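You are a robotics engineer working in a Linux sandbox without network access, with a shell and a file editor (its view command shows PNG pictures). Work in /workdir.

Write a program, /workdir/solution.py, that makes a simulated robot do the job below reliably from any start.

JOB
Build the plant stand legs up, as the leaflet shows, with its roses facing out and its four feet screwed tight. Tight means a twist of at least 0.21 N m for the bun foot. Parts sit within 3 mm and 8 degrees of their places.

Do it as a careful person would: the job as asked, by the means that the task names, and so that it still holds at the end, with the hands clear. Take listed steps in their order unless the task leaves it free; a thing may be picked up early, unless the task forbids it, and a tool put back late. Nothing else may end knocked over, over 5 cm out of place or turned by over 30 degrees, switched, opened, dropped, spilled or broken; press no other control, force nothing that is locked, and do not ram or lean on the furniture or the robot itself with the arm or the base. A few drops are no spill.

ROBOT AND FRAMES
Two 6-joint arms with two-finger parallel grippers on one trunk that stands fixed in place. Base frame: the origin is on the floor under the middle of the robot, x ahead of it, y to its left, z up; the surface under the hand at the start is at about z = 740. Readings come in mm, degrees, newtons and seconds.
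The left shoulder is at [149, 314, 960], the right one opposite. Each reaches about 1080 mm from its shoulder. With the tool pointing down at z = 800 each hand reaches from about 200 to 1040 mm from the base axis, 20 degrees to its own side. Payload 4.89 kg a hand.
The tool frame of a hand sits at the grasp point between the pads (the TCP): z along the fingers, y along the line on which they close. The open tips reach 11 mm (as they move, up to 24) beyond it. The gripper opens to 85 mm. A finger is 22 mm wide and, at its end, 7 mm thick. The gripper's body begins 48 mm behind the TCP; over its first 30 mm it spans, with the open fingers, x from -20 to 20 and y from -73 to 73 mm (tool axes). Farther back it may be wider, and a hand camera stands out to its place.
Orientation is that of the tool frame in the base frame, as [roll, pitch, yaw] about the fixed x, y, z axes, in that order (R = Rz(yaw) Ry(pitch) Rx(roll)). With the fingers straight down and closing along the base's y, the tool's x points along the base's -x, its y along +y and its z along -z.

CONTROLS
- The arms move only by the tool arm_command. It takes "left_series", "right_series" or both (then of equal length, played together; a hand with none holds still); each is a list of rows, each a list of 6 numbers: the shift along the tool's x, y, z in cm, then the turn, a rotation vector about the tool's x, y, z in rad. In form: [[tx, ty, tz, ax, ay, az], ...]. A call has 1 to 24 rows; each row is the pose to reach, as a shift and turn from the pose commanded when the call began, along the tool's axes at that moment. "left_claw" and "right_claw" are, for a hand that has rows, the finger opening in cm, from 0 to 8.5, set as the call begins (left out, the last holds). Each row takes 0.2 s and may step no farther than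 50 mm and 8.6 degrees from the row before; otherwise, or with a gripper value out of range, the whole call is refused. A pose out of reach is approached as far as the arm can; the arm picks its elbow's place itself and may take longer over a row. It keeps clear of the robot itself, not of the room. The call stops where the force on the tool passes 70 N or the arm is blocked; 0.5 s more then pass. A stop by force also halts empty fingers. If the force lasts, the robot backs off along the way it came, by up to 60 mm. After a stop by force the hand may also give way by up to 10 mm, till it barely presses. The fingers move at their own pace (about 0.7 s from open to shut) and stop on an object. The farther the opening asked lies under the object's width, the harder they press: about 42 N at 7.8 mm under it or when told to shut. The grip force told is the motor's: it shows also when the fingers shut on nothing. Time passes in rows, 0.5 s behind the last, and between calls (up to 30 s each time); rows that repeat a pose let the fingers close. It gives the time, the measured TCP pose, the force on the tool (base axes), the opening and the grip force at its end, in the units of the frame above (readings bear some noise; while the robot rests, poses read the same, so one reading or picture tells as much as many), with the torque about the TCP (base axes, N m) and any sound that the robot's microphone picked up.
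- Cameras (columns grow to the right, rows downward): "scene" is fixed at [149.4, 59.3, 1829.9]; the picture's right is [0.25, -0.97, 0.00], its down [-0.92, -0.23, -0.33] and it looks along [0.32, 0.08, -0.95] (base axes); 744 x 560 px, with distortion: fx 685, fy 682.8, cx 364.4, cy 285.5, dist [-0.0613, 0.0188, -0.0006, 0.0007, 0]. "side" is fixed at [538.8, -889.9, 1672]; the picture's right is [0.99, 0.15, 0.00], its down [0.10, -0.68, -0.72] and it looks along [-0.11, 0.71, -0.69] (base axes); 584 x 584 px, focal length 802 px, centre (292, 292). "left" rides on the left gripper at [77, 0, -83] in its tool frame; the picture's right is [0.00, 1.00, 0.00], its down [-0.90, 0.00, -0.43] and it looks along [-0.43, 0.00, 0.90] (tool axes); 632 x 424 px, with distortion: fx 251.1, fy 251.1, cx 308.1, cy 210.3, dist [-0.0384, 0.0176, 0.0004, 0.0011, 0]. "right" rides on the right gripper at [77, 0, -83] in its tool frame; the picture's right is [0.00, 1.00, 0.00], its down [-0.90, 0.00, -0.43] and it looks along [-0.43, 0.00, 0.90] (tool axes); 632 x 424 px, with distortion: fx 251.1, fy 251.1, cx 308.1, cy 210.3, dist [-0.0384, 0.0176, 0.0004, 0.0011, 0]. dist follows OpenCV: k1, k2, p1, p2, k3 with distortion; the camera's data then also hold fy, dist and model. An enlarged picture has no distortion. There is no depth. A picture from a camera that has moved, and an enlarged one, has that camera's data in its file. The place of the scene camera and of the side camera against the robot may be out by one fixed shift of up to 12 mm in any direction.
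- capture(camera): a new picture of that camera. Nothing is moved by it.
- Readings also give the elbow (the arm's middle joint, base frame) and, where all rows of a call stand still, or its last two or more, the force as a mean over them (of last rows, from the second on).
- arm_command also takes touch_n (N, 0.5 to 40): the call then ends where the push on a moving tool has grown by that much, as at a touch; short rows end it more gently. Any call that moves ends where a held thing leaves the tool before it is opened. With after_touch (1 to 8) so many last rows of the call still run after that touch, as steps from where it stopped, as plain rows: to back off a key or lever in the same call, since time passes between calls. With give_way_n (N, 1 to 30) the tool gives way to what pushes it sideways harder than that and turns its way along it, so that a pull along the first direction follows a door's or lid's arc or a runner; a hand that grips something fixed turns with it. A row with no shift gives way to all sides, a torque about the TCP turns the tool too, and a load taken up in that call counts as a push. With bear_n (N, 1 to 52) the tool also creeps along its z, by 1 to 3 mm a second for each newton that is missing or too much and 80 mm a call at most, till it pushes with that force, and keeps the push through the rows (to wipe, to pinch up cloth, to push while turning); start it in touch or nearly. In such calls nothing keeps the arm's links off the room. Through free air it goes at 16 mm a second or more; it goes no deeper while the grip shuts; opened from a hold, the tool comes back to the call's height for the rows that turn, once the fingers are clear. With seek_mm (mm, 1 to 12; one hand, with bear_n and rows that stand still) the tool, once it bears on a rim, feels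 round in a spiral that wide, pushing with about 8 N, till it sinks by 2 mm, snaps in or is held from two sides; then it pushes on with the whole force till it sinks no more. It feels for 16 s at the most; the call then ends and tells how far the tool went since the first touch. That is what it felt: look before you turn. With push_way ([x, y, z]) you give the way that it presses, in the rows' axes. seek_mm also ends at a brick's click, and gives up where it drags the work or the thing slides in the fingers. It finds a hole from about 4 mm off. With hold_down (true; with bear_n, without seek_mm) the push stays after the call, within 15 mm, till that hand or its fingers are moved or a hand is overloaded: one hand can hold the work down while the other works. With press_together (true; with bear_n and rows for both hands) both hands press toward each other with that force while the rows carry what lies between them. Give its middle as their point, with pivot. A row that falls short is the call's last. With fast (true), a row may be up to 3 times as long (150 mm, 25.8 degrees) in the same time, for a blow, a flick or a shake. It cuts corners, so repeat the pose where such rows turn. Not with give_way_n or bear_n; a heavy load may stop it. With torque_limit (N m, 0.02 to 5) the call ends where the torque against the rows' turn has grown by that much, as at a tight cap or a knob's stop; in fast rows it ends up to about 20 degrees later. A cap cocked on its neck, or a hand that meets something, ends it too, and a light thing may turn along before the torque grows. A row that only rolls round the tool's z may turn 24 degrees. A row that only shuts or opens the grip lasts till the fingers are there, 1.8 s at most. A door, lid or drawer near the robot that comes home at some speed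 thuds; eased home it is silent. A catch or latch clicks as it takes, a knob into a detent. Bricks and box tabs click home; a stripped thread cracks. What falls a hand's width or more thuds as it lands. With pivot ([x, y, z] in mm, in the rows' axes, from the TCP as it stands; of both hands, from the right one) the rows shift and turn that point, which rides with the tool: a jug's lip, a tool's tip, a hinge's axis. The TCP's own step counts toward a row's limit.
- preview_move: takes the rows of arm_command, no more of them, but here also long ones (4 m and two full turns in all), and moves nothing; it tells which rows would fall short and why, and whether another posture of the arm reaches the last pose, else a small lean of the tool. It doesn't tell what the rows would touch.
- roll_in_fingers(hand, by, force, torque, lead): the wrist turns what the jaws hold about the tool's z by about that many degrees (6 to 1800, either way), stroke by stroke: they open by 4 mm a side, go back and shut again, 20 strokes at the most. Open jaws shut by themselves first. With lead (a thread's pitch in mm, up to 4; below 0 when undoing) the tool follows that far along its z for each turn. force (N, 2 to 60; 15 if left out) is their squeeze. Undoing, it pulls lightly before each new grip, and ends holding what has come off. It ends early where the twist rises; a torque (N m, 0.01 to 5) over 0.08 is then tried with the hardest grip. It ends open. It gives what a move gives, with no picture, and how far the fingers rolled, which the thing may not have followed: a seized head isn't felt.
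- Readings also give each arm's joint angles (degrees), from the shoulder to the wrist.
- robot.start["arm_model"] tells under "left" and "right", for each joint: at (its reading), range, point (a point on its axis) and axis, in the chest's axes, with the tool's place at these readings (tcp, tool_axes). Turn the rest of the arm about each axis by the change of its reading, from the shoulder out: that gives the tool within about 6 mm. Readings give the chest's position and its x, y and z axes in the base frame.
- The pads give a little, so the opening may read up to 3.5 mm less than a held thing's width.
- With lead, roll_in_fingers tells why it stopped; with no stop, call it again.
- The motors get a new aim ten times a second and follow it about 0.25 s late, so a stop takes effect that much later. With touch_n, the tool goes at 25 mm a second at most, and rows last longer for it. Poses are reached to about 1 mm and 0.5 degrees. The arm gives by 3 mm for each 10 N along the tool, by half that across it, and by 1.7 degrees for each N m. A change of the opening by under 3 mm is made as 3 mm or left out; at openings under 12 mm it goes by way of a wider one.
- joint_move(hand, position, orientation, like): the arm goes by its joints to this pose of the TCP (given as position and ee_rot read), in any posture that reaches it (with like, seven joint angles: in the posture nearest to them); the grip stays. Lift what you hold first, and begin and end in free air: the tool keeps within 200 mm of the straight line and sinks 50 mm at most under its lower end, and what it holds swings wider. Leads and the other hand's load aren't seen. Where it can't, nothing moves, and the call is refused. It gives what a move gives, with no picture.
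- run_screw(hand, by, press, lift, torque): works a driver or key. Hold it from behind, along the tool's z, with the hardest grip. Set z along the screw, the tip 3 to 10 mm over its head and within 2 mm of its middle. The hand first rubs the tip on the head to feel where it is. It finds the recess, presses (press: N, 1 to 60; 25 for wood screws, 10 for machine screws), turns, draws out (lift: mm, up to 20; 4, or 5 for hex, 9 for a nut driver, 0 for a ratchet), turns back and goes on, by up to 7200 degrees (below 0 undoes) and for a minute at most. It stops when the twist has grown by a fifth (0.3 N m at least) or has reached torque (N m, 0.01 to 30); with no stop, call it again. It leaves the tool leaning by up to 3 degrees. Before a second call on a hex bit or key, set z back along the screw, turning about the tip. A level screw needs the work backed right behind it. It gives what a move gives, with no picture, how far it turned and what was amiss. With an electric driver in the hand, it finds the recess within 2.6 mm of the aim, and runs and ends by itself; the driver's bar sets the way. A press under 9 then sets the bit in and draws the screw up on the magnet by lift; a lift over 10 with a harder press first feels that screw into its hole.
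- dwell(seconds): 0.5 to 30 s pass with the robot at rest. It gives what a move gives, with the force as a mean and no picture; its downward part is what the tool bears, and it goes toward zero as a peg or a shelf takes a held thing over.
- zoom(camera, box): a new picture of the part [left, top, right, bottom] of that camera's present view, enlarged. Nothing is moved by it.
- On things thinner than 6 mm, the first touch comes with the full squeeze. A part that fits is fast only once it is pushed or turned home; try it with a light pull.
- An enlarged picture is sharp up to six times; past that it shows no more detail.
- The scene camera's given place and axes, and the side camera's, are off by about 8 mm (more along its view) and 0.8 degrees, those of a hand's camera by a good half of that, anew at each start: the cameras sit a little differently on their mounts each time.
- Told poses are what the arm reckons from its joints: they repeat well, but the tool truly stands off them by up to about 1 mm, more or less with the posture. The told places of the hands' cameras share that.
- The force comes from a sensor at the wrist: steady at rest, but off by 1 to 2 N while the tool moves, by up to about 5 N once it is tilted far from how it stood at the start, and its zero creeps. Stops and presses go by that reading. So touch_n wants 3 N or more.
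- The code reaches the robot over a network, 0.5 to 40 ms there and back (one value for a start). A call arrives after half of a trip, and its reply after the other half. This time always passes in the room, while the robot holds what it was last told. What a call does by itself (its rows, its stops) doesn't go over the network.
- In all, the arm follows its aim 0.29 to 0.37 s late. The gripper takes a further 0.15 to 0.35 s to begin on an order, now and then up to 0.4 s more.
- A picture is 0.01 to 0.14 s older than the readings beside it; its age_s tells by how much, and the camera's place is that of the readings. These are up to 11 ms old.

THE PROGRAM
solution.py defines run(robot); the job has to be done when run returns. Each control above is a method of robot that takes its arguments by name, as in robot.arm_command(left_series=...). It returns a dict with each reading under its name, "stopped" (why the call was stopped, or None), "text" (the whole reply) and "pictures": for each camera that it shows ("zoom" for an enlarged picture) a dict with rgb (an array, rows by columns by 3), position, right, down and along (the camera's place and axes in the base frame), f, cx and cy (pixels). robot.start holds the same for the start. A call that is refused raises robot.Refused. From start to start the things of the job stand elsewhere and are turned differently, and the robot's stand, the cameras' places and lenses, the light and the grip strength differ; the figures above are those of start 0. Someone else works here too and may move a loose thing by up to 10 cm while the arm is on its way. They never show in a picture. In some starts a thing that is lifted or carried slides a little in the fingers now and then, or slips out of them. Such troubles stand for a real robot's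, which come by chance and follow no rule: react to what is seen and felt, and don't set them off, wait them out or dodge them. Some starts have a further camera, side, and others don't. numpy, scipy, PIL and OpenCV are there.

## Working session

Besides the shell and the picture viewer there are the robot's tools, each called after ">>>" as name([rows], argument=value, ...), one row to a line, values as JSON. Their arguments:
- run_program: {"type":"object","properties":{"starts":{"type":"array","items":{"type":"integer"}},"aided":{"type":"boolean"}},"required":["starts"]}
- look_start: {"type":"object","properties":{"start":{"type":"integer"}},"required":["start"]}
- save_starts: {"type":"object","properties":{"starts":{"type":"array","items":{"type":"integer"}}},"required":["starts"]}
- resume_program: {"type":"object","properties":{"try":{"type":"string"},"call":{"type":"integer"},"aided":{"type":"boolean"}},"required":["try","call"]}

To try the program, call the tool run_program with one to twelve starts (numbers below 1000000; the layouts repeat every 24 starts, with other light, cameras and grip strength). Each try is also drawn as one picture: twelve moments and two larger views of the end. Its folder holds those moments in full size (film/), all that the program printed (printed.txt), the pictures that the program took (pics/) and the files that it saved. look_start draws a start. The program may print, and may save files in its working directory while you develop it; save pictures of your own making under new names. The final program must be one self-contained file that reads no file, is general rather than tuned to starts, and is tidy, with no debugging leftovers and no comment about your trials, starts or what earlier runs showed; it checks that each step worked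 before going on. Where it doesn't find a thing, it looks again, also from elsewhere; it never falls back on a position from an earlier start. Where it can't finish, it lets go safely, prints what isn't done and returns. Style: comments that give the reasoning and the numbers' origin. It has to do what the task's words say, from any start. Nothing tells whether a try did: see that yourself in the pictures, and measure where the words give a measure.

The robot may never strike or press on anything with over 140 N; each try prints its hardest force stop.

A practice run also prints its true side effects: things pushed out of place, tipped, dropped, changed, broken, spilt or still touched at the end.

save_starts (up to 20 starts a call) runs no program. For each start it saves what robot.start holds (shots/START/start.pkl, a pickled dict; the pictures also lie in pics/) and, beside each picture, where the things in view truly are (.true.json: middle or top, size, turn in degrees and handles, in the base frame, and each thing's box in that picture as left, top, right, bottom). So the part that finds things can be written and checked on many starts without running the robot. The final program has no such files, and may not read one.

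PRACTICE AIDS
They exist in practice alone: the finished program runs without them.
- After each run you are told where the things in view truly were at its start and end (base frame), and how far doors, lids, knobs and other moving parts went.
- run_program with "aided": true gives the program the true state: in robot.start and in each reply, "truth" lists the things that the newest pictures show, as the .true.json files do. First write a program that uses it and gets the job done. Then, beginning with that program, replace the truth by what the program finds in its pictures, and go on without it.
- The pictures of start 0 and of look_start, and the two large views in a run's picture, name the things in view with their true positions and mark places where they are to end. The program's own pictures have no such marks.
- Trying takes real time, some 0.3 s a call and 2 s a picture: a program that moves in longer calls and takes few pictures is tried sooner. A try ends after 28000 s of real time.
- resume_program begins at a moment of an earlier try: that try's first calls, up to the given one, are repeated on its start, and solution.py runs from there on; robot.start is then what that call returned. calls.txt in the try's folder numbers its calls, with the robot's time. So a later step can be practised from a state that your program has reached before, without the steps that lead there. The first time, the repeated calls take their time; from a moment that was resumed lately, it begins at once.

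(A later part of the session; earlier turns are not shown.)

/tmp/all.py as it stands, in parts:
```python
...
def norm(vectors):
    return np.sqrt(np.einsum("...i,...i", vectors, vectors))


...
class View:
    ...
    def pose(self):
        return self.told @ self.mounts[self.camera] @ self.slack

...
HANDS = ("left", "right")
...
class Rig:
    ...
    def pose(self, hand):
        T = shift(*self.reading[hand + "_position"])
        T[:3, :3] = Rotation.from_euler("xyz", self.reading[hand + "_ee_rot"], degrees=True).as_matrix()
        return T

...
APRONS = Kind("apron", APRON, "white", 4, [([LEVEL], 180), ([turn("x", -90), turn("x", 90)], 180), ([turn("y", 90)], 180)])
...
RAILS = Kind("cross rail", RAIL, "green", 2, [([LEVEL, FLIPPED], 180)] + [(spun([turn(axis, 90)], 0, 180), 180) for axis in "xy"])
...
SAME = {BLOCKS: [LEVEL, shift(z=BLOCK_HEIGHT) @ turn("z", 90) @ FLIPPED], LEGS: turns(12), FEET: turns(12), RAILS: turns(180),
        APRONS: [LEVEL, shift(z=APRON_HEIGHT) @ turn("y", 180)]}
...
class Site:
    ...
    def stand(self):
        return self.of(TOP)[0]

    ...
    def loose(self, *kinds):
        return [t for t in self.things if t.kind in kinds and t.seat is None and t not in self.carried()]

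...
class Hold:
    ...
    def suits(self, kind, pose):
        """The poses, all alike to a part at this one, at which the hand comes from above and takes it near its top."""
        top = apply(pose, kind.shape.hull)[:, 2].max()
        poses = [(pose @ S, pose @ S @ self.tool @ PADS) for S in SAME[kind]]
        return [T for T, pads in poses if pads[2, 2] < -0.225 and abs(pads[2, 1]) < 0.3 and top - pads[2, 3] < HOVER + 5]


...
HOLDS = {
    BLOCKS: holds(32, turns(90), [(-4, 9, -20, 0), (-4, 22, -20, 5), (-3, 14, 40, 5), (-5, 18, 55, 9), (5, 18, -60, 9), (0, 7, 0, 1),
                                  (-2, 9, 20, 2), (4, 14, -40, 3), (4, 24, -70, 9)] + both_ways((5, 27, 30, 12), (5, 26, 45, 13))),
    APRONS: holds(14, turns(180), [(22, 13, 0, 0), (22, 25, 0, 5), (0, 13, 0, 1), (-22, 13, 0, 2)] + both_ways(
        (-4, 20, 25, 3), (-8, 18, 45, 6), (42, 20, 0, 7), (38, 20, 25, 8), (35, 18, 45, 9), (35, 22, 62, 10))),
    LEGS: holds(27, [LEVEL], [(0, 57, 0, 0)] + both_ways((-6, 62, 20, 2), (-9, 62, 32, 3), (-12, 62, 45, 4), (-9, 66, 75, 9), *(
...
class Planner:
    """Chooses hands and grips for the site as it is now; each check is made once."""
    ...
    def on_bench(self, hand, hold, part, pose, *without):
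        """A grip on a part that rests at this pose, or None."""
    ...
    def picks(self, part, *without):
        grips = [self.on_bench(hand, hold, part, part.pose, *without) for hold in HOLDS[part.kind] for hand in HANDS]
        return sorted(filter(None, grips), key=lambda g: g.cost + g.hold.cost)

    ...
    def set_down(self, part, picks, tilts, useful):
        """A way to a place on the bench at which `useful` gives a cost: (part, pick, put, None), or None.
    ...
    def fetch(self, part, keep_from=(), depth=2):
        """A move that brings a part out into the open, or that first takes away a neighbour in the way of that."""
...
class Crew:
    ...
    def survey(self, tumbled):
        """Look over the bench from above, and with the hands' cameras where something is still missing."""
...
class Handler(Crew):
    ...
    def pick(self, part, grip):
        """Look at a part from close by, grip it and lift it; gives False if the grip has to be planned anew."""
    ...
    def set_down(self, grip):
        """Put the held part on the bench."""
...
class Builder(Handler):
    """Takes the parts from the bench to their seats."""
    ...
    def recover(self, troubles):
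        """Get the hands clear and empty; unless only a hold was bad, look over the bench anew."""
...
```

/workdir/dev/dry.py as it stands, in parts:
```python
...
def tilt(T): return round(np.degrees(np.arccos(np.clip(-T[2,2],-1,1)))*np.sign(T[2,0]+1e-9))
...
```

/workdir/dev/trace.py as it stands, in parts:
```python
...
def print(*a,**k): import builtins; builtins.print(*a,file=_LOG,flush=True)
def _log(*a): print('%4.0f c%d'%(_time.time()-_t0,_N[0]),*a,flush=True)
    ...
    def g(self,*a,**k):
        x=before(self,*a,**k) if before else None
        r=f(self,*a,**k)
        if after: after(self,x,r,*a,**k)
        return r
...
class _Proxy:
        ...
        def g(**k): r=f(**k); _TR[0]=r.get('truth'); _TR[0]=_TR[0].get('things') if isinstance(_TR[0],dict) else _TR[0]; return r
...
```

```bash
cd /workdir && cat dev/build.py; cat dev/state.py; ls dev; ls /tmp/hook* dev/hook* 2>/dev/null; wc -l dev/trace.py
```

```text
"""build.py            tidy file
build.py t [hook.py]         with trace; the hook runs at import
build.py t RUN N [hook.py]   resume from state N of that run"""
import sys,glob,os,base64,zlib
files=sorted(glob.glob('/workdir/src/*.py'))
s=''.join(open(f).read() for f in files)
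a=sys.argv[1:]
if a:
    st=hook=extra=''
    if len(a)==2: extra=open(a[1]).read()
    if len(a)>2:
        f=glob.glob(f'/workdir/runs/{a[1]}*/state{int(a[2]):04d}.pkl')[0]; print(f)
        st=base64.b64encode(zlib.compress(open(f,'rb').read())).decode()
    if len(a)>3: hook=open(a[3]).read()
    s+='\n\n'+open('/workdir/dev/state.py').read()+open('/workdir/dev/trace.py').read()+f'_RESUME={st!r}\n_HOOK={hook!r}\n'+extra
open('/workdir/solution.py','w').write(s); compile(s,'solution.py','exec'); print(len(s.splitlines()),'lines')
import pickle as _pickle, io as _io
def _names():
    m={}
    for n,v in list(globals().items()):
        if not n.startswith('_') and (isinstance(v,(Kind,Shape)) or isinstance(v,type) and v.__module__==Kind.__module__): m[id(v)]=n
    for k,hs in HOLDS.items():
        for i,h in enumerate(hs): m[id(h)]='HOLDS[%s][%d]'%(m[id(k)],i)
    for i,st in enumerate(STEPS):
        for j,s in enumerate(st[1]): m[id(s)]='STEPS[%d][1][%d]'%(i,j)
    return m
def _save(obj,name,robot=None):
    m=_names()
    class P(_pickle.Pickler):
        def persistent_id(s,o):
            if o is robot and o is not None: return 'ROBOT'
            if isinstance(o,np.ndarray) and o.ndim==3 and o.nbytes>300000: return 'np.zeros(%r,np.%s)'%(o.shape,o.dtype)
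            return m.get(id(o))
    P(open(name,'wb')).dump(obj)
def _load(data,robot=None):
    class U(_pickle.Unpickler):
        def persistent_load(s,p): return robot if p=='ROBOT' else eval(p,globals())
    return U(_io.BytesIO(data)).load()
Site.mishaps=[]
basic.py
brief.py
build.py
dry.py
dry2.py
helper.py
lib.py
mont.py
probe_mosaic.py
raw.py
show.py
state.py
trace.py
tumble.py
121 dev/trace.py
```

```bash
cd /workdir && sed -n 60,121p dev/trace.py | cut -c1-260; cat dev/brief.py; for r in 034_start52 034_start55; do grep -n "^.* > \|PICK\|pick" runs/$r/log.txt | head -3; done; N=40 python3 dev/brief.py 034 52 | cut -c1-150
```

```text
def _ask2(s,x,r,tops,centre):
    _quiet[1]=0
    _log('NOTE askew at',centre.round(),len(tops),[(t.kind.name,round(t.support,2),t.middle.round(),round(np.degrees(np.arccos(t.pose[2,2]))),*([(_true(t)['centre']-t.middle).round(),_true(t)['tilt']] if _true(t) else [])) for t in s.things if t not in x])
_wrap(Site,'take_in_askew',before=_ask,after=_ask2)
_wrap(Builder,'set_down',before=lambda s,g:_log('set down at',g.pose[:3,3].round()))
_wrap(Builder,'rake',before=lambda s,g:_log('NOTE rake',g.part.kind.name,g.part.middle.round(),np.round(g.style)))
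_wrap(Builder,'way_down',after=lambda s,x,r,g:len(r)>1 and _log('NOTE arc of',len(r)))
_wrap(Builder,'feel_top',after=lambda s,x,r,*a:_log('   proud %.1f'%r))
_wrap(Rig,'bear_down',before=lambda s,h,*a,**k:s.pose(h)[2,3],after=lambda s,x,r,h,f,*a,**k:_log('NOTE bear',f,k,'sank %.1f'%(x-s.pose(h)[2,3]),s.force(h)))
_TQ=[]
_wrap(Rig,'torque',after=lambda s,x,r,h:_TQ.append(r@s.pose(h)[:3,:3]))
def _so(s,x,r,h,pose,mouth,feel):
    l=s.site.loads[h]; _log('   mouth',r,'%.1f'%((s.rig.pose(h)@l.seated)[2,3]-pose[2,3]-mouth),s.rig.force(h),100*(_TQ[1]-_TQ[0]) if len(_TQ)==2 else ''); _TQ.clear()
_wrap(Builder,'start_on',after=_so)
_wrap(Builder,'lower',after=lambda s,x,r,h,pose,e:_log('   down',e,'%.1f'%((s.rig.pose(h)@s.site.loads[h].seated)[2,3]-pose[2,3]-e),s.rig.force(h)))
_TR=[None]
def _true(p):
    c=[t for t in _TR[0] or () if p.kind.name.split()[-1] in t['name']]
    return min([t for t in c if norm(t['centre']-p.middle)<70],key=lambda t:norm(t['centre']-p.middle),default=None)
def _sh(s,x,r,h,closely=False):
    l=s.site.loads[h]; p=l.part; tool=s.rig.pose(h); t=_true(p); tl=lambda T:round(np.degrees(np.arccos(min(abs(T[2,2]),1))),1)
    mid=lambda T:apply(T,p.shape.middle*[1,1,1])
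    _log('   sight',r,'C'*closely,'slip %.1f %.1f'%l.slip(),*(['| true-taken',apply(inverse(tool),t['centre'])-mid(l.taken),'true-est',apply(inverse(tool),t['centre'])-mid(l.seated),'tilt true',t['tilt'],'est',tl(tool@l.seated),'taken',tl(tool@l.taken)] if t e
_wrap(Builder,'sight_held',after=_sh)
class _Proxy:
    def __init__(s,r): s.r=r
    def __getattr__(s,n):
        f=getattr(s.r,n)
        if n not in ('zoom','capture'): return f
        def g(**k): r=f(**k); _TR[0]=r.get('truth'); _TR[0]=_TR[0].get('things') if isinstance(_TR[0],dict) else _TR[0]; return r
        return g
_fit=fit
def _name(shape): return next((n for n,v in globals().items() if v is shape),'?')
def fit(views,shape,T,*a,**k):
    r=_fit(views,shape,T,*a,**k)
    if views[0].camera!='scene':
        name=_name(shape); F=shift(*apply(T,shape.middle))
        if not _quiet[0] and _quiet[-1]==0: _log('   fit',name,'%.2f'%r[1],_tw(inverse(F)@r[0]@inverse(T)@F))
        for v in views*(_quiet[-1]==0): _keep(v,name,T0=T,T=r[0],args=a[:2],others=[(_name(o[0]),o[1],o[2]) for o in (a[2] if len(a)>2 else k.get('others',()))],frame=a[3] if len(a)>3 else k.get('frame'))
    return r
_fh=find_held
def find_held(view,shape,T,others,*a):
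    _quiet[1]=1
    try: r=_fh(view,shape,T,others,*a)
    finally: _quiet[1]=0
    pads=view.tool@PADS; _log('   held %.2f'%r[0],_tw(inverse(pads)@r[1]@inverse(T)@pads)[[0,1,2,4]])
    _keep(view,_name(shape)+'.h',truth=_TR[0],T0=T,T=r[1],others=[(_name(o[0]),o[1],o[2]) for o in others])
    return r
_run=run
def run(robot):
    robot=_Proxy(robot)
    try:
        if _RESUME:
            import base64,zlib
            b,_N[0],then=_load(zlib.decompress(base64.b64decode(_RESUME)),robot)
            if _HOOK: globals().update(b=b,then=then); exec(_HOOK,globals())
            else:
                if then: getattr(b,then[0])(*then[1:])
                b.build(); b.stand_down()
        else: _run(robot)
    except Exception: print(_tb.format_exc()[-1500:])
    _log('end cpu %.0f'%_time.process_time())
import sys,glob,re
for d in sorted(glob.glob(f'/workdir/runs/{sys.argv[1]}*'),key=lambda d:int(d.split('start')[1])):
    if len(sys.argv)>2 and d.split('start')[1] not in sys.argv[2:]: continue
    print('==',d.split('/')[-1]); last=''; n=0; prev=''
    for l in open(d+'/log.txt'):
        l=re.sub(r' +',' ',l.strip())
        if 'PICK' in l: last=' '.join(l.split()[1:2]+l.split()[3:]); continue
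        odd=any(k in l for k in ('TROUBLE','STOP','SOUND','set down','Error','Not done','end cpu','mouth False','NOTE','is built')) or ('survey' in l and '{}' not in l)
        if 'torque asked' in l: odd=False
        m=re.search(r'held ([\d.]+)',l)
        if m: odd=float(m[1])<0.55
        m=re.search(r'slip ([\d.]+) ([\d.]+)',l)
        if m:
            odd=max(float(m[1]),float(m[2]))>4 and m[0]!=prev; prev=m[0]
            t=re.search(r'true-est \[(.*?)\]',l)
            if t and 'sight True' in l: odd=odd or max(abs(float(x)) for x in t[1].split())>4.5
        m=re.search(r'down [\d.]+ ([-\d.]+)',l)
        if m: odd=float(m[1])>2.5
        m=re.search(r'proud ([-\d.]+)',l)
        if m: odd=abs(float(m[1]))>1.8
        if odd:
            n+=1
            if n>int(__import__('os').environ.get('N',40)): break
            if last: print('  >',last); last=''
            l=re.sub(r'^\d+ ','',l).replace('; the commanded pose is now the measured one','').replace('stopped in ','')
            print('   ',re.sub(r' (clutter \d+) .*',r' \1',l)[:150])
3: 122 c32 PICK corner block [605. 319. 761.] left lean -20 z 9 cost 1.3
18: 188 c62 PICK corner block [637. 449. 761.] left lean -20 z 22 cost 2.1
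33: 249 c91 PICK corner block [560. 484. 761.] left lean -20 z 22 cost 3.7
3: 204 c29 PICK leg [1106. -294.  789.] right lean 38 z 72 cost 0.0
9: 310 c46 PICK corner block [866. -37. 761.] right lean 12 z 12 cost 0.0
16: 366 c64 PICK corner block [ 703. -181.  761.] right lean -20 z 9 cost 0.9
== 034_start52
  > c284 apron [ 760. -219. 761.] right lean 0 z 13 cost 0.7
    c293 set down at [833. -60. 741.]
  > c438 leg [932. 458. 756.] left lean 120 z 20 cost 4.6
    c446 set down at [607. 424. 758.]
  > c573 bun foot [672. 528. 755.] left lean -20 z 6 cost 0.9
    c581 set down at [638. -59. 741.]
  > c626 bun foot [726. 585. 755.] left lean -32 z 8 cost 1.3
    c634 set down at [698. -74. 741.]
  > c679 bun foot [1007. 573. 755.] left lean 32 z 8 cost 2.3
    c688 set down at [ 728. -120. 741.]
  > c731 bun foot [831. 544. 755.] left lean 20 z 6 cost 0.8
    c739 set down at [655. 421. 741.]
  > c748 bun foot [655. 421. 755.] left lean 0 z 4 cost 0.0
    The stand is built and its feet are tight.
    c784 end cpu 124
```

```bash
cd /workdir && cat > /tmp/hook_end.py <<'E'
def _turn_to(b,kind,part,tilt):
    for k in range(6):
        if part not in b.site.things: part=max(b.site.loose(kind),key=lambda t:norm(t.middle-b.site.stand.middle)*0-norm(t.middle-part.middle))
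        if max((part.pose@S)[2,:3]@tilt[2,:3] for S in SAME[kind])>.9: return part
        P=Planner(b.rig,b.site); picks=P.picks(part)
        opts=[(h,hold) for hold in HOLDS[kind] if hold.suits(kind,tilt) for h in HANDS]
        righting=lambda pose:next((g.cost+hold.cost for h,hold in sorted(opts,key=lambda o:o[1].cost) for g in [P.on_bench(h,hold,part,pose)] if g),np.inf)
        plan=P.set_down(part,picks,[tilt],lambda p:0) or P.set_down(part,picks,[kind.rests[2][0][0]],righting) or P.fetch(part)
        try:
            if b.pick(plan[0],plan[1]): b.set_down(plan[2])
        except Trouble as t:
            print(t); b.recover([t])
    return part
def _exercise(b):
    a=min(b.site.loose(APRONS),key=lambda t:min([g.cost+g.hold.cost for g in Planner(b.rig,b.site).picks(t)]+[99]))
    for T in (APRONS.rests[1][0][int(b.rig.reading['time'])%2],APRONS.rests[0][0][0]):
        _log('NOTE apron to',T[2,:3]); a=_turn_to(b,APRONS,a,T)
    r=b.site.loose(RAILS)[0]; up=r.pose[2,2]>0
    for T in (RAILS.rests[0][0][int(up)],RAILS.rests[1][0][0],RAILS.rests[0][0][int(not up)]):
        _log('NOTE rail to',T[2,:3]); r=_turn_to(b,RAILS,r,T)
    b.survey(True)
Builder.build=_exercise
E
python3 dev/build.py t /tmp/hook_end.py
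```

```text
2998 lines
```

>>> run_program(starts=[52,53,60], aided=true)

```text
start 52: the program ran to its end; ended at 459 s after 268 calls; force stops 0; side effects: none; picture: runs/035_start52/film.png
truly, at the start (base frame, mm): stand top middle [758.0, 234.0, 828.0], turned 1.0 degrees; corner block middle [552.0, 432.0, 760.0], turned 92.0 degrees; rose apron middle [578.0, 242.0, 760.0], turned 153.0 degrees; turned leg middle [932.0, 459.0, 754.0], turned 97.0 degrees; corner block middle [558.0, 484.0, 760.0], turned -164.0 degrees; rose apron middle [762.0, -219.0, 760.0], turned -146.0 degrees; turned leg middle [613.0, 393.0, 787.0], turned 115.0 degrees; corner block middle [636.0, 449.0, 760.0], turned 179.0 degrees; rose apron middle [757.0, -41.0, 760.0], turned 180.0 degrees; turned leg middle [704.0, 433.0, 787.0], turned 66.0 degrees; corner block middle [604.0, 319.0, 760.0], turned 130.0 degrees; rose apron middle [777.0, 52.0, 766.0], turned -94.0 degrees; turned leg middle [633.0, 589.0, 787.0], turned -118.0 degrees; cross rail middle [626.0, -83.0, 746.0], turned -3.0 degrees; cross rail middle [709.0, -138.0, 746.0], turned -4.0 degrees; bun foot middle [670.0, 528.0, 753.0], turned 74.0 degrees
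truly, at the end (base frame, mm): stand top middle [758.0, 234.0, 828.0], turned 1.0 degrees; corner block middle [552.0, 432.0, 760.0], turned 92.0 degrees; rose apron middle [906.0, -92.0, 760.0], turned -30.0 degrees; turned leg middle [932.0, 459.0, 754.0], turned 97.0 degrees; corner block middle [558.0, 484.0, 760.0], turned -164.0 degrees; rose apron middle [762.0, -219.0, 760.0], turned -146.0 degrees; turned leg middle [613.0, 393.0, 787.0], turned 115.0 degrees; corner block middle [636.0, 449.0, 760.0], turned 179.0 degrees; rose apron middle [757.0, -41.0, 760.0], turned 180.0 degrees; turned leg middle [704.0, 433.0, 787.0], turned 66.0 degrees; corner block middle [604.0, 319.0, 760.0], turned 130.0 degrees; rose apron middle [777.0, 52.0, 766.0], turned -94.0 degrees; turned leg middle [633.0, 589.0, 787.0], turned -118.0 degrees; cross rail middle [626.0, -83.0, 746.0], turned -3.0 degrees; cross rail middle [637.0, -196.0, 746.0], turned -150.0 degrees; bun foot middle [670.0, 528.0, 753.0], turned 74.0 degrees

start 53: the program ran to its end; ended at 565 s after 335 calls; force stops 0; side effects: none; picture: runs/035_start53/film.png
truly, at the start (base frame, mm): stand top middle [702.0, 240.0, 828.0], turned -88.0 degrees; corner block middle [503.0, 253.0, 760.0], turned -82.0 degrees; rose apron middle [491.0, 37.0, 760.0], turned 80.0 degrees; turned leg middle [705.0, 380.0, 787.0], turned -171.0 degrees; corner block middle [624.0, 451.0, 760.0], turned 17.0 degrees; rose apron middle [640.0, 60.0, 766.0], turned -100.0 degrees; turned leg middle [517.0, 475.0, 787.0], turned -51.0 degrees; corner block middle [562.0, 390.0, 760.0], turned 32.0 degrees; rose apron middle [708.0, 48.0, 766.0], turned -100.0 degrees; turned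 leg middle [714.0, 475.0, 796.0], turned 165.0 degrees; corner block middle [505.0, 323.0, 760.0], turned -73.0 degrees; rose apron middle [777.0, 35.0, 766.0], turned -100.0 degrees; turned leg middle [881.0, 521.0, 787.0], turned -90.0 degrees; cross rail middle [727.0, -68.0, 746.0], turned 4.0 degrees; cross rail middle [729.0, -152.0, 746.0], turned -9.0 degrees; bun foot middle [744.0, 595.0, 753.0], turned 155.0 degrees
truly, at the end (base frame, mm): stand top middle [702.0, 240.0, 828.0], turned -88.0 degrees; corner block middle [503.0, 253.0, 760.0], turned -82.0 degrees; rose apron middle [625.0, -228.0, 800.0], turned 1.0 degrees; turned leg middle [705.0, 380.0, 787.0], turned -171.0 degrees; corner block middle [624.0, 451.0, 760.0], turned 17.0 degrees; rose apron middle [640.0, 60.0, 766.0], turned -100.0 degrees; turned leg middle [517.0, 475.0, 787.0], turned -51.0 degrees; corner block middle [562.0, 390.0, 760.0], turned 32.0 degrees; rose apron middle [708.0, 48.0, 766.0], turned -100.0 degrees; turned leg middle [714.0, 475.0, 796.0], turned 165.0 degrees; corner block middle [505.0, 323.0, 760.0], turned -73.0 degrees; rose apron middle [777.0, 35.0, 766.0], turned -100.0 degrees; turned leg middle [881.0, 521.0, 787.0], turned -90.0 degrees; cross rail middle [727.0, -68.0, 746.0], turned 4.0 degrees; cross rail middle [819.0, -165.0, 746.0], turned 0.0 degrees; bun foot middle [744.0, 595.0, 753.0], turned 155.0 degrees

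start 60: the program ran to its end; ended at 695 s after 394 calls; force stops 0; side effects: none; picture: runs/035_start60/film.png
truly, at the start (base frame, mm): stand top middle [735.0, 386.0, 828.0], turned -79.0 degrees; corner block middle [597.0, 619.0, 760.0], turned 72.0 degrees; rose apron middle [569.0, 417.0, 760.0], turned 108.0 degrees; turned leg middle [906.0, 628.0, 787.0], turned 78.0 degrees; corner block middle [539.0, 531.0, 760.0], turned 16.0 degrees; rose apron middle [698.0, 181.0, 766.0], turned -96.0 degrees; turned leg middle [661.0, 686.0, 787.0], turned -135.0 degrees; corner block middle [580.0, 271.0, 760.0], turned -168.0 degrees; rose apron middle [694.0, -32.0, 760.0], turned -11.0 degrees; turned leg middle [720.0, 690.0, 787.0], turned 152.0 degrees; corner block middle [815.0, 731.0, 760.0], turned 176.0 degrees; rose apron middle [837.0, 167.0, 766.0], turned -96.0 degrees; turned leg middle [669.0, 616.0, 787.0], turned -60.0 degrees; cross rail middle [726.0, 66.0, 746.0], turned 1.0 degrees; cross rail middle [776.0, 23.0, 746.0], turned 3.0 degrees; bun foot middle [530.0, 626.0, 753.0], turned 32.0 degrees
truly, at the end (base frame, mm): stand top middle [735.0, 386.0, 828.0], turned -79.0 degrees; corner block middle [597.0, 619.0, 760.0], turned 72.0 degrees; rose apron middle [569.0, 417.0, 760.0], turned 108.0 degrees; turned leg middle [906.0, 628.0, 787.0], turned 78.0 degrees; corner block middle [539.0, 531.0, 760.0], turned 16.0 degrees; rose apron middle [698.0, 182.0, 766.0], turned -96.0 degrees; turned leg middle [661.0, 686.0, 787.0], turned -135.0 degrees; corner block middle [580.0, 271.0, 760.0], turned -168.0 degrees; rose apron middle [642.0, 538.0, 760.0], turned 29.0 degrees; turned leg middle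 [720.0, 690.0, 787.0], turned 152.0 degrees; corner block middle [815.0, 731.0, 760.0], turned 176.0 degrees; rose apron middle [838.0, 168.0, 766.0], turned -95.0 degrees; turned leg middle [669.0, 616.0, 787.0], turned -60.0 degrees; cross rail middle [880.0, 13.0, 746.0], turned 0.0 degrees; cross rail middle [726.0, 1.0, 750.0], turned 98.0 degrees; bun foot middle [530.0, 626.0, 753.0], turned 32.0 degrees
```

```bash
cd /workdir && for s in 52 53 60; do echo == $s; grep -v "   fit\|held " runs/035_start$s/log.txt | tail -n +3 | cut -c1-175 | sed 's/  */ /g' | grep -v "sight True.*slip 0.[0-9] 0.[0-9]" | head -48; done
```

```text
== 52
 47 c32 NOTE apron to [ 0. -1. 0.]
 48 c32 PICK apron [580. 243. 761.] left lean -25 z 20 cost 0.8
 58 c40 sight True slip 1.0 0.7 | true-taken [ 0.4 -0.8 0.7] true-est [0.2 0.2 0.7] tilt true 1 est 0.3 taken 0.2
 58 c40 set down at [611. 236. 801.]
 64 c43 sight True slip 1.5 0.7 | true-taken [0.7 0.4 0.1] true-est [2.1 1. 0.3] tilt true 90 est 89.5 taken 89.9
 71 c50 PICK apron [593. 228. 801.] left lean -15 z 20 cost 1.7
 82 c59 sight True slip 0.6 1.0 | true-taken [ 1.1 -0.4 -0.1] true-est [ 1.1 -0.4 -0. ] tilt true 91 est 89.6 taken 90.0
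 82 c59 set down at [ 923. -185. 747.]
 91 c62 sight True slip 1.2 0.9 | true-taken [-0.5 1.1 0.3] true-est [-1.5 -0.2 0.7] tilt true 91 est 89.8 taken 89.9
 98 c69 NOTE apron to [0. 0. 1.]
 99 c69 PICK apron [ 923. -165. 749.] left lean -15 z 20 cost 2.5
 106 c77 set down at [611. 236. 801.]
 114 c80 sight True slip 1.6 0.5 | true-taken [ 0.7 -1.8 1.2] true-est [ 1.8 -2.4 0.4] tilt true 90 est 89.6 taken 89.1
 121 c87 PICK apron [593. 228. 801.] left lean 25 z 20 cost 2.7
 130 c96 set down at [908. -90. 741.]
 139 c99 sight True slip 1.3 0.4 | true-taken [ 1.6 -0.3 0.9] true-est [2.2 0.9 0.6] tilt true 0 est 0.3 taken 0.3
 145 c106 NOTE rail to [0. 0. 1.]
 145 c106 PICK cross rail [ 708. -138. 747.] right lean -135 z 2 cost 3.3
 162 c117 set down at [ 644. -194. 855.]
 170 c120 sight True slip 1.0 0.3 | true-taken [1.3 0.8 0.2] true-est [ 2.3 1.2 -0.2] tilt true 90 est 89.9 taken 89.9
 177 c127 PICK cross rail [ 638. -194. 855.] right lean -25 z 7 cost 2.0
 187 c136 set down at [ 638. -194. 741.]
 201 c146 NOTE rail to [0. 1. 0.]
 202 c146 PICK cross rail [ 638. -194. 747.] right lean -25 z 7 cost 0.8
 209 c154 sight True slip 1.2 0.1 | true-taken [1.1 0.6 1.9] true-est [1.5 0.5 0.7] tilt true 0 est 0.1 taken 0.1
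 209 c154 set down at [ 643. -191. 855.]
 216 c157 sight True slip 1.3 0.2 | true-taken [1.2 0.1 2.2] true-est [2. 0.2 1.5] tilt true 90 est 89.9 taken 89.9
 223 c164 PICK cross rail [ 638. -194. 855.] right lean 15 z 6 cost 1.6
 232 c173 sight True slip 1.9 0.2 | true-taken [ 1.2 -1.1 2.7] true-est [ 2.4 -1.8 1.5] tilt true 90 est 89.9 taken 89.9
 232 c173 set down at [ 683. -158. 751.]
 240 c176 sight True slip 1.9 0.2 | true-taken [ 0.9 -0.6 2.9] true-est [ 1.5 -0.5 1.3] tilt true 90 est 90.0 taken 89.9
 246 c183 NOTE rail to [ 0. 0. -1.]
 247 c183 PICK cross rail [ 683. -164. 751.] right lean 15 z 6 cost 1.4
 254 c191 set down at [ 632. -194. 855.]
 264 c195 sight True slip 3.6 17.8 | true-taken [1.7 0.2 0.5] true-est [21.7 -0.4 24.9] tilt true 90 est 89.8 taken 89.9
 272 c202 TROUBLE the cross rail has not stayed where it was put
the cross rail has not stayed where it was put
 297 c220 NOTE askew at [ 646. -177. 741.] 5 [('cross rail', 0.72, array([ 644., -129., 761.]), 89, array([-2., 0., -2.]), 90)]
 297 c220 survey missing {} clutter 4 top[79] lea[67] boa[78] rac[47] blo[90, 95, 93, 86] apr[85, 93, 79, 78] leg[78, 77, 62, 80] rai[76, 71] foo[95, 95, 100, 97]
 297 c220 PICK cross rail [ 644. -129. 761.] right lean -15 z 6 cost 1.4
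 306 c229 set down at [ 632. -194. 855.]
 314 c232 sight True slip 1.5 0.2 | true-taken [-1. 0.2 0.3] true-est [-0. -0.7 1.1] tilt true 90 est 89.9 taken 89.9
 322 c239 PICK cross rail [ 638. -194. 855.] right lean 155 z 5 cost 2.0
 331 c248 set down at [ 638. -194. 753.]
 337 c251 sight True slip 1.5 0.2 | true-taken [ 0.5 -0.4 2.3] true-est [ 1.3 -0.5 0.8] tilt true 180 est 0.2 taken 0.2
 352 c268 survey missing {} clutter 5 top[79] lea[67] boa[78] rac[47] blo[90, 95, 93, 86] apr[85, 93, 79, 78] leg[78, 77, 62, 80] rai[76, 71] foo[95, 95, 100, 97]
Not done; still to go on: 4 x corner block, 4 x apron, 4 x leg, 1 x cross rail, 1 x cross rail, 4 x bun foot
 353 c268 end cpu 57
== 53
 47 c32 NOTE apron to [ 0. -1. 0.]
 48 c32 PICK apron [492. 36. 760.] right lean 25 z 20 cost 1.0
 60 c41 sight True slip 13.2 6.3 | true-taken [ 0.4 -0.2 0. ] true-est [ -4.6 1.3 -11.9] tilt true 0 est 6.6 taken 0.3
 60 c41 set down at [ 570. -245. 800.]
 69 c45 sight True slip 11.3 5.4 | true-taken [-0.2 -0.3 -0.5] true-est [ -0.5 0.3 -11.3] tilt true 84 est 89.0 taken 83.8
 77 c52 PICK apron [ 582. -229. 800.] right lean 15 z 20 cost 1.4
 79 c54 TROUBLE the apron is no longer where it was
the apron is no longer where it was
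 94 c68 NOTE askew at [ 559. -268. 740.] 3 []
 94 c68 survey missing {} clutter 5 top[91] lea[83] boa[77] rac[60] blo[85, 81, 95, 93] apr[82, 99, 98, 50] leg[77, 77, 81, 78] rai[85, 74] foo[97, 100, 100, 97]
 115 c68 PICK apron [ 530. -334. 800.] right lean -90 z 23 cost 0.0
 124 c71 TROUBLE the apron is no longer where it was
the apron is no longer where it was
 143 c88 NOTE askew at [ 528. -336. 740.] 4 []
 143 c88 survey missing {} clutter 4 top[91] lea[83] boa[77] rac[60] blo[85, 81, 95, 93] apr[82, 99, 98, 64] leg[77, 77, 81, 78] rai[85, 74] foo[97, 100, 100, 97]
 143 c88 PICK apron [ 587. -217. 800.] right lean 15 z 20 cost 1.4
 146 c90 PICK apron [ 590. -217. 800.] right lean 15 z 20 cost 1.4
 152 c98 set down at [940. -88. 746.]
 157 c100 sight True slip 12.4 24.2 | true-taken [ 1. -0.2 1. ] true-est [-22.8 0.1 -11.1] tilt true 90 est 89.9 taken 89.9
 157 c100 NOTE arc of 13
 166 c109 NOTE apron to [0. 0. 1.]
 167 c109 PICK apron [ 940. -108. 748.] right lean 15 z 20 cost 1.4
 178 c118 sight True slip 0.6 2.2 | true-taken [-0.5 0.7 0.6] true-est [-1.5 1.2 0.1] tilt true 90 est 90.0 taken 89.8
 178 c118 set down at [ 623. -218. 800.]
 185 c121 sight True slip 1.5 2.2 | true-taken [-0.5 0.6 1.4] true-est [-1.7 1.9 1.1] tilt true 89 est 89.9 taken 89.8
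 191 c128 TROUBLE the apron has not stayed where it was put
the apron has not stayed where it was put
 200 c138 survey missing {} clutter 4 top[91] lea[83] boa[77] rac[60] blo[85, 81, 95, 93] apr[82, 99, 98, 77] leg[77, 77, 81, 78] rai[85, 74] foo[97, 100, 100, 97]
 201 c138 PICK apron [ 574. -262. 748.] right lean -151 z 20 cost 1.7
 213 c147 sight True slip 1.5 0.9 | true-taken [0.7 1.3 1.2] true-est [0.5 1.8 0.3] tilt true 90 est 89.7 taken 89.8
 213 c147 set down at [ 625. -247. 800.]
 221 c150 sight True slip 2.6 5.8 | true-taken [-1.7 0.2 3.1] true-est [ 0.6 0.4 -0.8] tilt true 90 est 90.0 taken 89.1
 228 c157 PICK apron [ 627. -228. 800.] right lean 25 z 20 cost 2.2
 232 c160 PICK apron [ 624. -228. 800.] right lean 25 z 20 cost 2.1
 234 c162 PICK apron [ 627. -228. 800.] right lean 25 z 20 cost 2.1
 236 c164 PICK apron [ 624. -228. 800.] right lean 25 z 20 cost 2.1
 237 c166 NOTE rail to [0. 0. 1.]
 239 c166 PICK cross rail [ 731. -153. 746.] right lean -135 z 2 cost 1.5
 251 c176 sight True slip 1.3 0.4 | true-taken [-0.5 -0. -0. ] true-est [-0.3 0.7 -1. ] tilt true 180 est 0.6 taken 0.3
 251 c176 set down at [ 712. -208. 854.]
 258 c179 sight True slip 1.8 0.4 | true-taken [ 0.2 0.7 -0.2] true-est [ 0.3 2.1 -0.7] tilt true 90 est 89.8 taken 89.9
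 265 c186 PICK cross rail [ 715. -213. 854.] right lean 45 z 10 cost 1.6
 275 c195 sight True slip 1.1 0.2 | true-taken [ 0.8 -0.8 0.5] true-est [ 0.8 -0.2 -0.5] tilt true 90 est 90.0 taken 90.0
 275 c195 set down at [ 715. -213. 740.]
 286 c198 sight True slip 1.7 0.3 | true-taken [ 0.1 -0.4 0.8] true-est [ 0.2 0.6 -0.9] tilt true 0 est 0.1 taken 0.2
 292 c205 NOTE rail to [0. 1. 0.]
 293 c205 PICK cross rail [ 715. -213. 746.] right lean 45 z 10 cost 1.8
 300 c213 sight True slip 1.2 0.4 | true-taken [-0.9 0.5 0.4] true-est [-0.5 0.9 -0.4] tilt true 0 est 0.3 taken 0.2
== 60
 46 c33 NOTE apron to [0. 1. 0.]
 48 c33 PICK apron [693. -34. 760.] left lean -25 z 20 cost 0.8
 57 c42 set down at [658. -77. 801.]
 64 c45 sight True slip 2.2 1.4 | true-taken [-1.8 1.1 1. ] true-est [-0. 0.3 1.3] tilt true 90 est 88.7 taken 89.9
 71 c52 PICK apron [639. -78. 801.] left lean -151 z 20 cost 1.7
 81 c61 sight True slip 1.0 0.1 | true-taken [ 1.9 1.1 -1. ] true-est [ 1.5 1.7 -0.3] tilt true 90 est 89.9 taken 89.9
 81 c61 set down at [974. 75. 751.]
 86 c63 sight True slip 1.9 0.1 | true-taken [ 2. -1.2 1.3] true-est [0.8 0.2 1.3] tilt true 90 est 89.6 taken 89.6
 92 c70 NOTE apron to [0. 0. 1.]
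 93 c70 PICK apron [984. 58. 749.] left lean 151 z 20 cost 1.6
 105 c80 sight True slip 2.6 0.9 | true-taken [-2.4 0.7 1. ] true-est [-0.5 -0.2 -0.7] tilt true 90 est 90.0 taken 89.9
 105 c80 set down at [658. -77. 801.]
 112 c83 sight True slip 1.5 0.3 | true-taken [-1.9 -0.9 -0. ] true-est [-0.4 -1.2 -0.5] tilt true 90 est 89.7 taken 89.7
 119 c90 PICK apron [639. -78. 801.] left lean -25 z 20 cost 2.1
 129 c99 sight True slip 1.0 1.0 | true-taken [0. 1. 1.1] true-est [-0.2 0.1 0.9] tilt true 90 est 88.7 taken 89.7
 129 c99 set down at [640. 539. 741.]
 140 c103 sight True slip 1.4 0.8 | true-taken [0.8 1.7 0.6] true-est [-0.4 1. 0.9] tilt true 2 est 0.5 taken 1.2
 146 c110 NOTE rail to [0. 0. 1.]
 147 c110 PICK cross rail [776. 23. 747.] right lean -155 z 5 cost 4.4
 159 c120 set down at [726. -52. 855.]
 169 c124 sight True slip 3.9 3.4 | true-taken [-1.9 -0.3 2.2] true-est [-4.2 1.1 -4.3] tilt true 90 est 86.2 taken 89.6
 176 c131 TROUBLE the cross rail has not stayed where it was put
the cross rail has not stayed where it was put
 204 c151 NOTE askew at [734. -4. 741.] 5 []
 222 c160 NOTE askew at [781. 117. 741.] 5 []
 257 c187 survey missing {'cross rail': 1} clutter 6 top[86] lea[63] boa[64] rac[44] blo[93, 93, 91, 94] apr[99, 87, 83, 82] leg[83, 82, 85, 78] rai[94] foo[100, 100, 100, 99]
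 257 c187 NOTE rail to [0. 1. 0.]
 257 c187 PICK cross rail [726. 65. 747.] left lean 25 z 7 cost 0.9
 260 c189 PICK cross rail [725. 66. 746.] left lean -155 z 5 cost 0.9
 261 c191 PICK cross rail [725. 66. 746.] left lean 25 z 7 cost 0.9
 269 c199 set down at [959. 31. 855.]
 280 c203 sight True slip 4.4 3.9 | true-taken [ 0.9 -1. 1.7] true-est [-4.2 -0.3 -4.8] tilt true 90 est 85.8 taken 89.7
 287 c210 TROUBLE the cross rail has not stayed where it was put
the cross rail has not stayed where it was put
 312 c230 NOTE askew at [925. 57. 741.] 5 [('cross rail', 0.43, array([927., 69., 751.]), 132, array([ 3., 5., -3.]), 1)]
 312 c230 survey missing {} clutter 4 top[86] lea[63] boa[64] rac[44] blo[93, 93, 91, 94] apr[99, 87, 83, 82] leg[83, 82, 85, 78] rai[64, 42] foo[100, 100, 100, 99]
 321 c230 PICK cross rail [927. 69. 751.] left lean -161 z 9 cost 0.0
 327 c232 TROUBLE the cross rail is no longer where it was
the cross rail is no longer where it was
 351 c252 NOTE askew at [925. 56. 741.] 5 []
 369 c264 NOTE askew at [963. 110. 741.] 5 []
 393 c281 NOTE askew at [872. 8. 741.] 5 []
 409 c293 survey missing {} clutter 4 top[86] lea[63] boa[64] rac[44] blo[93, 93, 91, 94] apr[99, 87, 83, 82] leg[83, 82, 85, 78] rai[64, 60] foo[100, 100, 100, 99]
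 410 c293 PICK cross rail [906. 44. 747.] left lean -155 z 5 cost 1.1
 420 c302 sight True slip 4.2 35.5 | true-taken [-35.9 0.4 15.3] true-est [-61.7 0.4 -4. ] tilt true 1 est 35.7 taken 0.2
 420 c302 set down at [889. 10. 855.]
 431 c306 sight True slip 8.0 37.3 | true-taken [-31.5 -1.4 17.4] true-est [-60.2 -1.4 1.6] tilt true 55 est 88.2 taken 54.5
 438 c313 TROUBLE the cross rail has not stayed where it was put
```

```bash
cd /workdir && cat dev/raw.py | head -30; for f in 52:0195 60:0124 60:0203 53:0041 53:0100 53:0150; do ls runs/035_start${f%:*}/ | grep "${f#*:}" | tr '\n' ' '; echo; done
```

```text
"""raw.py RUN:n[,n..] ... [xS] [cN] [o]  plain pictures (o: with the fitted lines)"""
import sys; sys.path.insert(0,'/workdir/dev')
from lib import *
ims=[];labels=[]; sc=1; cols=3; ov='o' in sys.argv
for a in sys.argv[1:]:
    if a[0]=='x': sc=float(a[1:])
    elif a[0]=='c': cols=int(a[1:])
for a in sys.argv[1:]:
    if ':' not in a: continue
    r,ns=a.split(':'); run=glob.glob(f'/workdir/runs/{r.split("_")[0]}_start{r.split("_")[1]}')[0]
    for n in ns.split(','):
        fs=sorted(glob.glob(f'{run}/v{int(n):04d}*.pkl'))
        if not fs: print('none',r,n); continue
        v=load_view(fs[0]); name=fs[0].rsplit('_',1)[1][:-4].split('.')[0]
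        if name=='mosaic':
            im=Image.fromarray(np.uint8(v.rgb)); im.thumbnail((int(632*sc),int(424*sc)),Image.LANCZOS)
        else: im=overlay(v,[(globals()[name],v.d['T'])] if ov else [],sc,getattr(v,'others',()))
        ims.append(im); labels.append(f'{r}:{n}')
mont(ims,min(cols,len(ims)),labels=labels)
v0195_RAIL.h.pkl 
v0124_RAIL.h.pkl 
v0203_RAIL.h.pkl 
v0041_APRON.h.pkl 
v0100_APRON.h.pkl 
v0150_APRON.h.pkl 
```

```bash
cd /workdir && python3 dev/raw.py 035_52:195 035_60:124,203 035_53:41,100,150 o x0.9
```

```text
(no output)
```

View /workdir/pics/m.png

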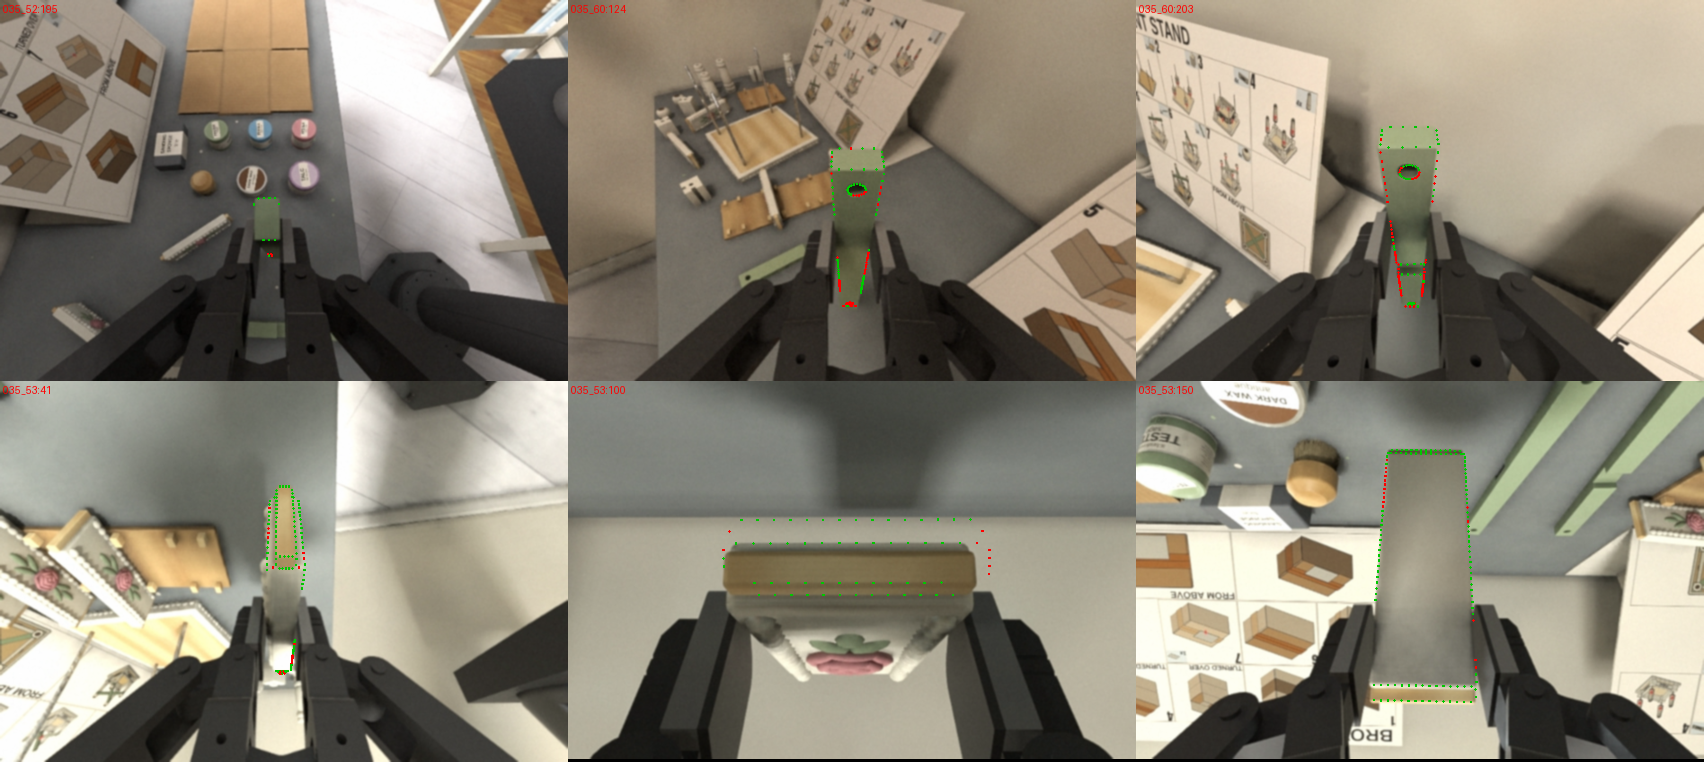

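```bash
cd /workdir && ls runs/035_start53 | grep "v01[56][0-9]" | tr '\n' ' '; echo; ls runs/035_start60 | grep "v01[3-5][0-9]\|v02[1-3]\|v029" | tr '\n' ' '; grep -A12 "c157 PICK" runs/035_start53/log.txt | cut -c1-120
```

```text
v0150_APRON.h.pkl v0157_APRON.pkl v0160_APRON.pkl v0162_APRON.pkl v0164_APRON.pkl v0166_APRON.pkl v0169_RAIL.pkl 
v0131_RAIL.pkl v0142_mosaic.pkl v0142_search.pkl v0145_APRON.pkl v0145_BLOCK.pkl v0145_RACK.pkl v0145_RAIL.pkl v0145_search.pkl v0147_APRON.pkl v0147_RACK.pkl v0147_RAIL.pkl v0147_search.pkl v0149_APRON.pkl v0149_BLOCK.pkl v0149_RACK.pkl v0149_RAIL.pkl v0149_search.pkl v0151_APRON.pkl v0151_RACK.pkl v0151_RAIL.pkl v0151_search.pkl v0154_APRON.pkl v0154_BLOCK.pkl v0154_RACK.pkl v0154_RAIL.pkl v0154_search.pkl v0156_APRON.pkl v0156_RACK.pkl v0156_RAIL.pkl v0156_search.pkl v0158_APRON.pkl v0158_BLOCK.pkl v0158_RACK.pkl v0158_RAIL.pkl v0158_search.pkl v0210_RAIL.pkl v0221_mosaic.pkl v0221_search.pkl v0224_APRON.pkl v0224_RAIL.pkl v0224_search.pkl v0226_APRON.pkl v0226_RAIL.pkl v0226_search.pkl v0228_APRON.pkl v0228_RAIL.pkl v0228_search.pkl v0230_APRON.pkl v0230_RACK.pkl v0230_RAIL.pkl v0230_search.pkl v0232_RAIL.pkl v0291_BLOCK.pkl v0291_FOOT.pkl v0291_LEG.pkl v0291_PEG_BOARD.pkl v0293_APRON.pkl v0293_LEG.pkl v0293_PEG_BOARD.pkl v0293_RAIL.pkl v0295_RAIL.pkl  228 c157 PICK apron [ 627. -228.  800.] right lean 25 z 20 cost 2.2
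 232 c160    fit APRON 0.84 [ 0.6 -0.1 -0.   0.   0.   0. ]
 232 c160    fit APRON 0.77 [ 0.7  0.1  0.   0.  -0.  -3.4]
 232 c160 PICK apron [ 624. -228.  800.] right lean 25 z 20 cost 2.1
 234 c162    fit APRON 0.72 [-0.1  0.   0.   0.  -0.  -1. ]
 234 c162    fit APRON 0.83 [-0.7  0.2 -0.   0.  -0.   4.6]
 234 c162 PICK apron [ 627. -228.  800.] right lean 25 z 20 cost 2.1
 236 c164    fit APRON 0.82 [-0.   0.1 -0.  -0.   0.   0.1]
 236 c164    fit APRON 0.74 [ 0.2  0.1 -0.   0.  -0.  -5.1]
 236 c164 PICK apron [ 624. -228.  800.] right lean 25 z 20 cost 2.1
 237 c166    fit APRON 0.69 [ 0.7 -0.3 -0.   0.   0.   0.3]
 237 c166    fit APRON 0.84 [-0.7  0.2 -0.   0.  -0.   4.8]
 237 c166 NOTE rail to [0. 0. 1.]
```

```bash
cd /workdir && python3 dev/raw.py 035_53:160,162 035_60:145,149,226,232 x0.9
```

```text
(no output)
```

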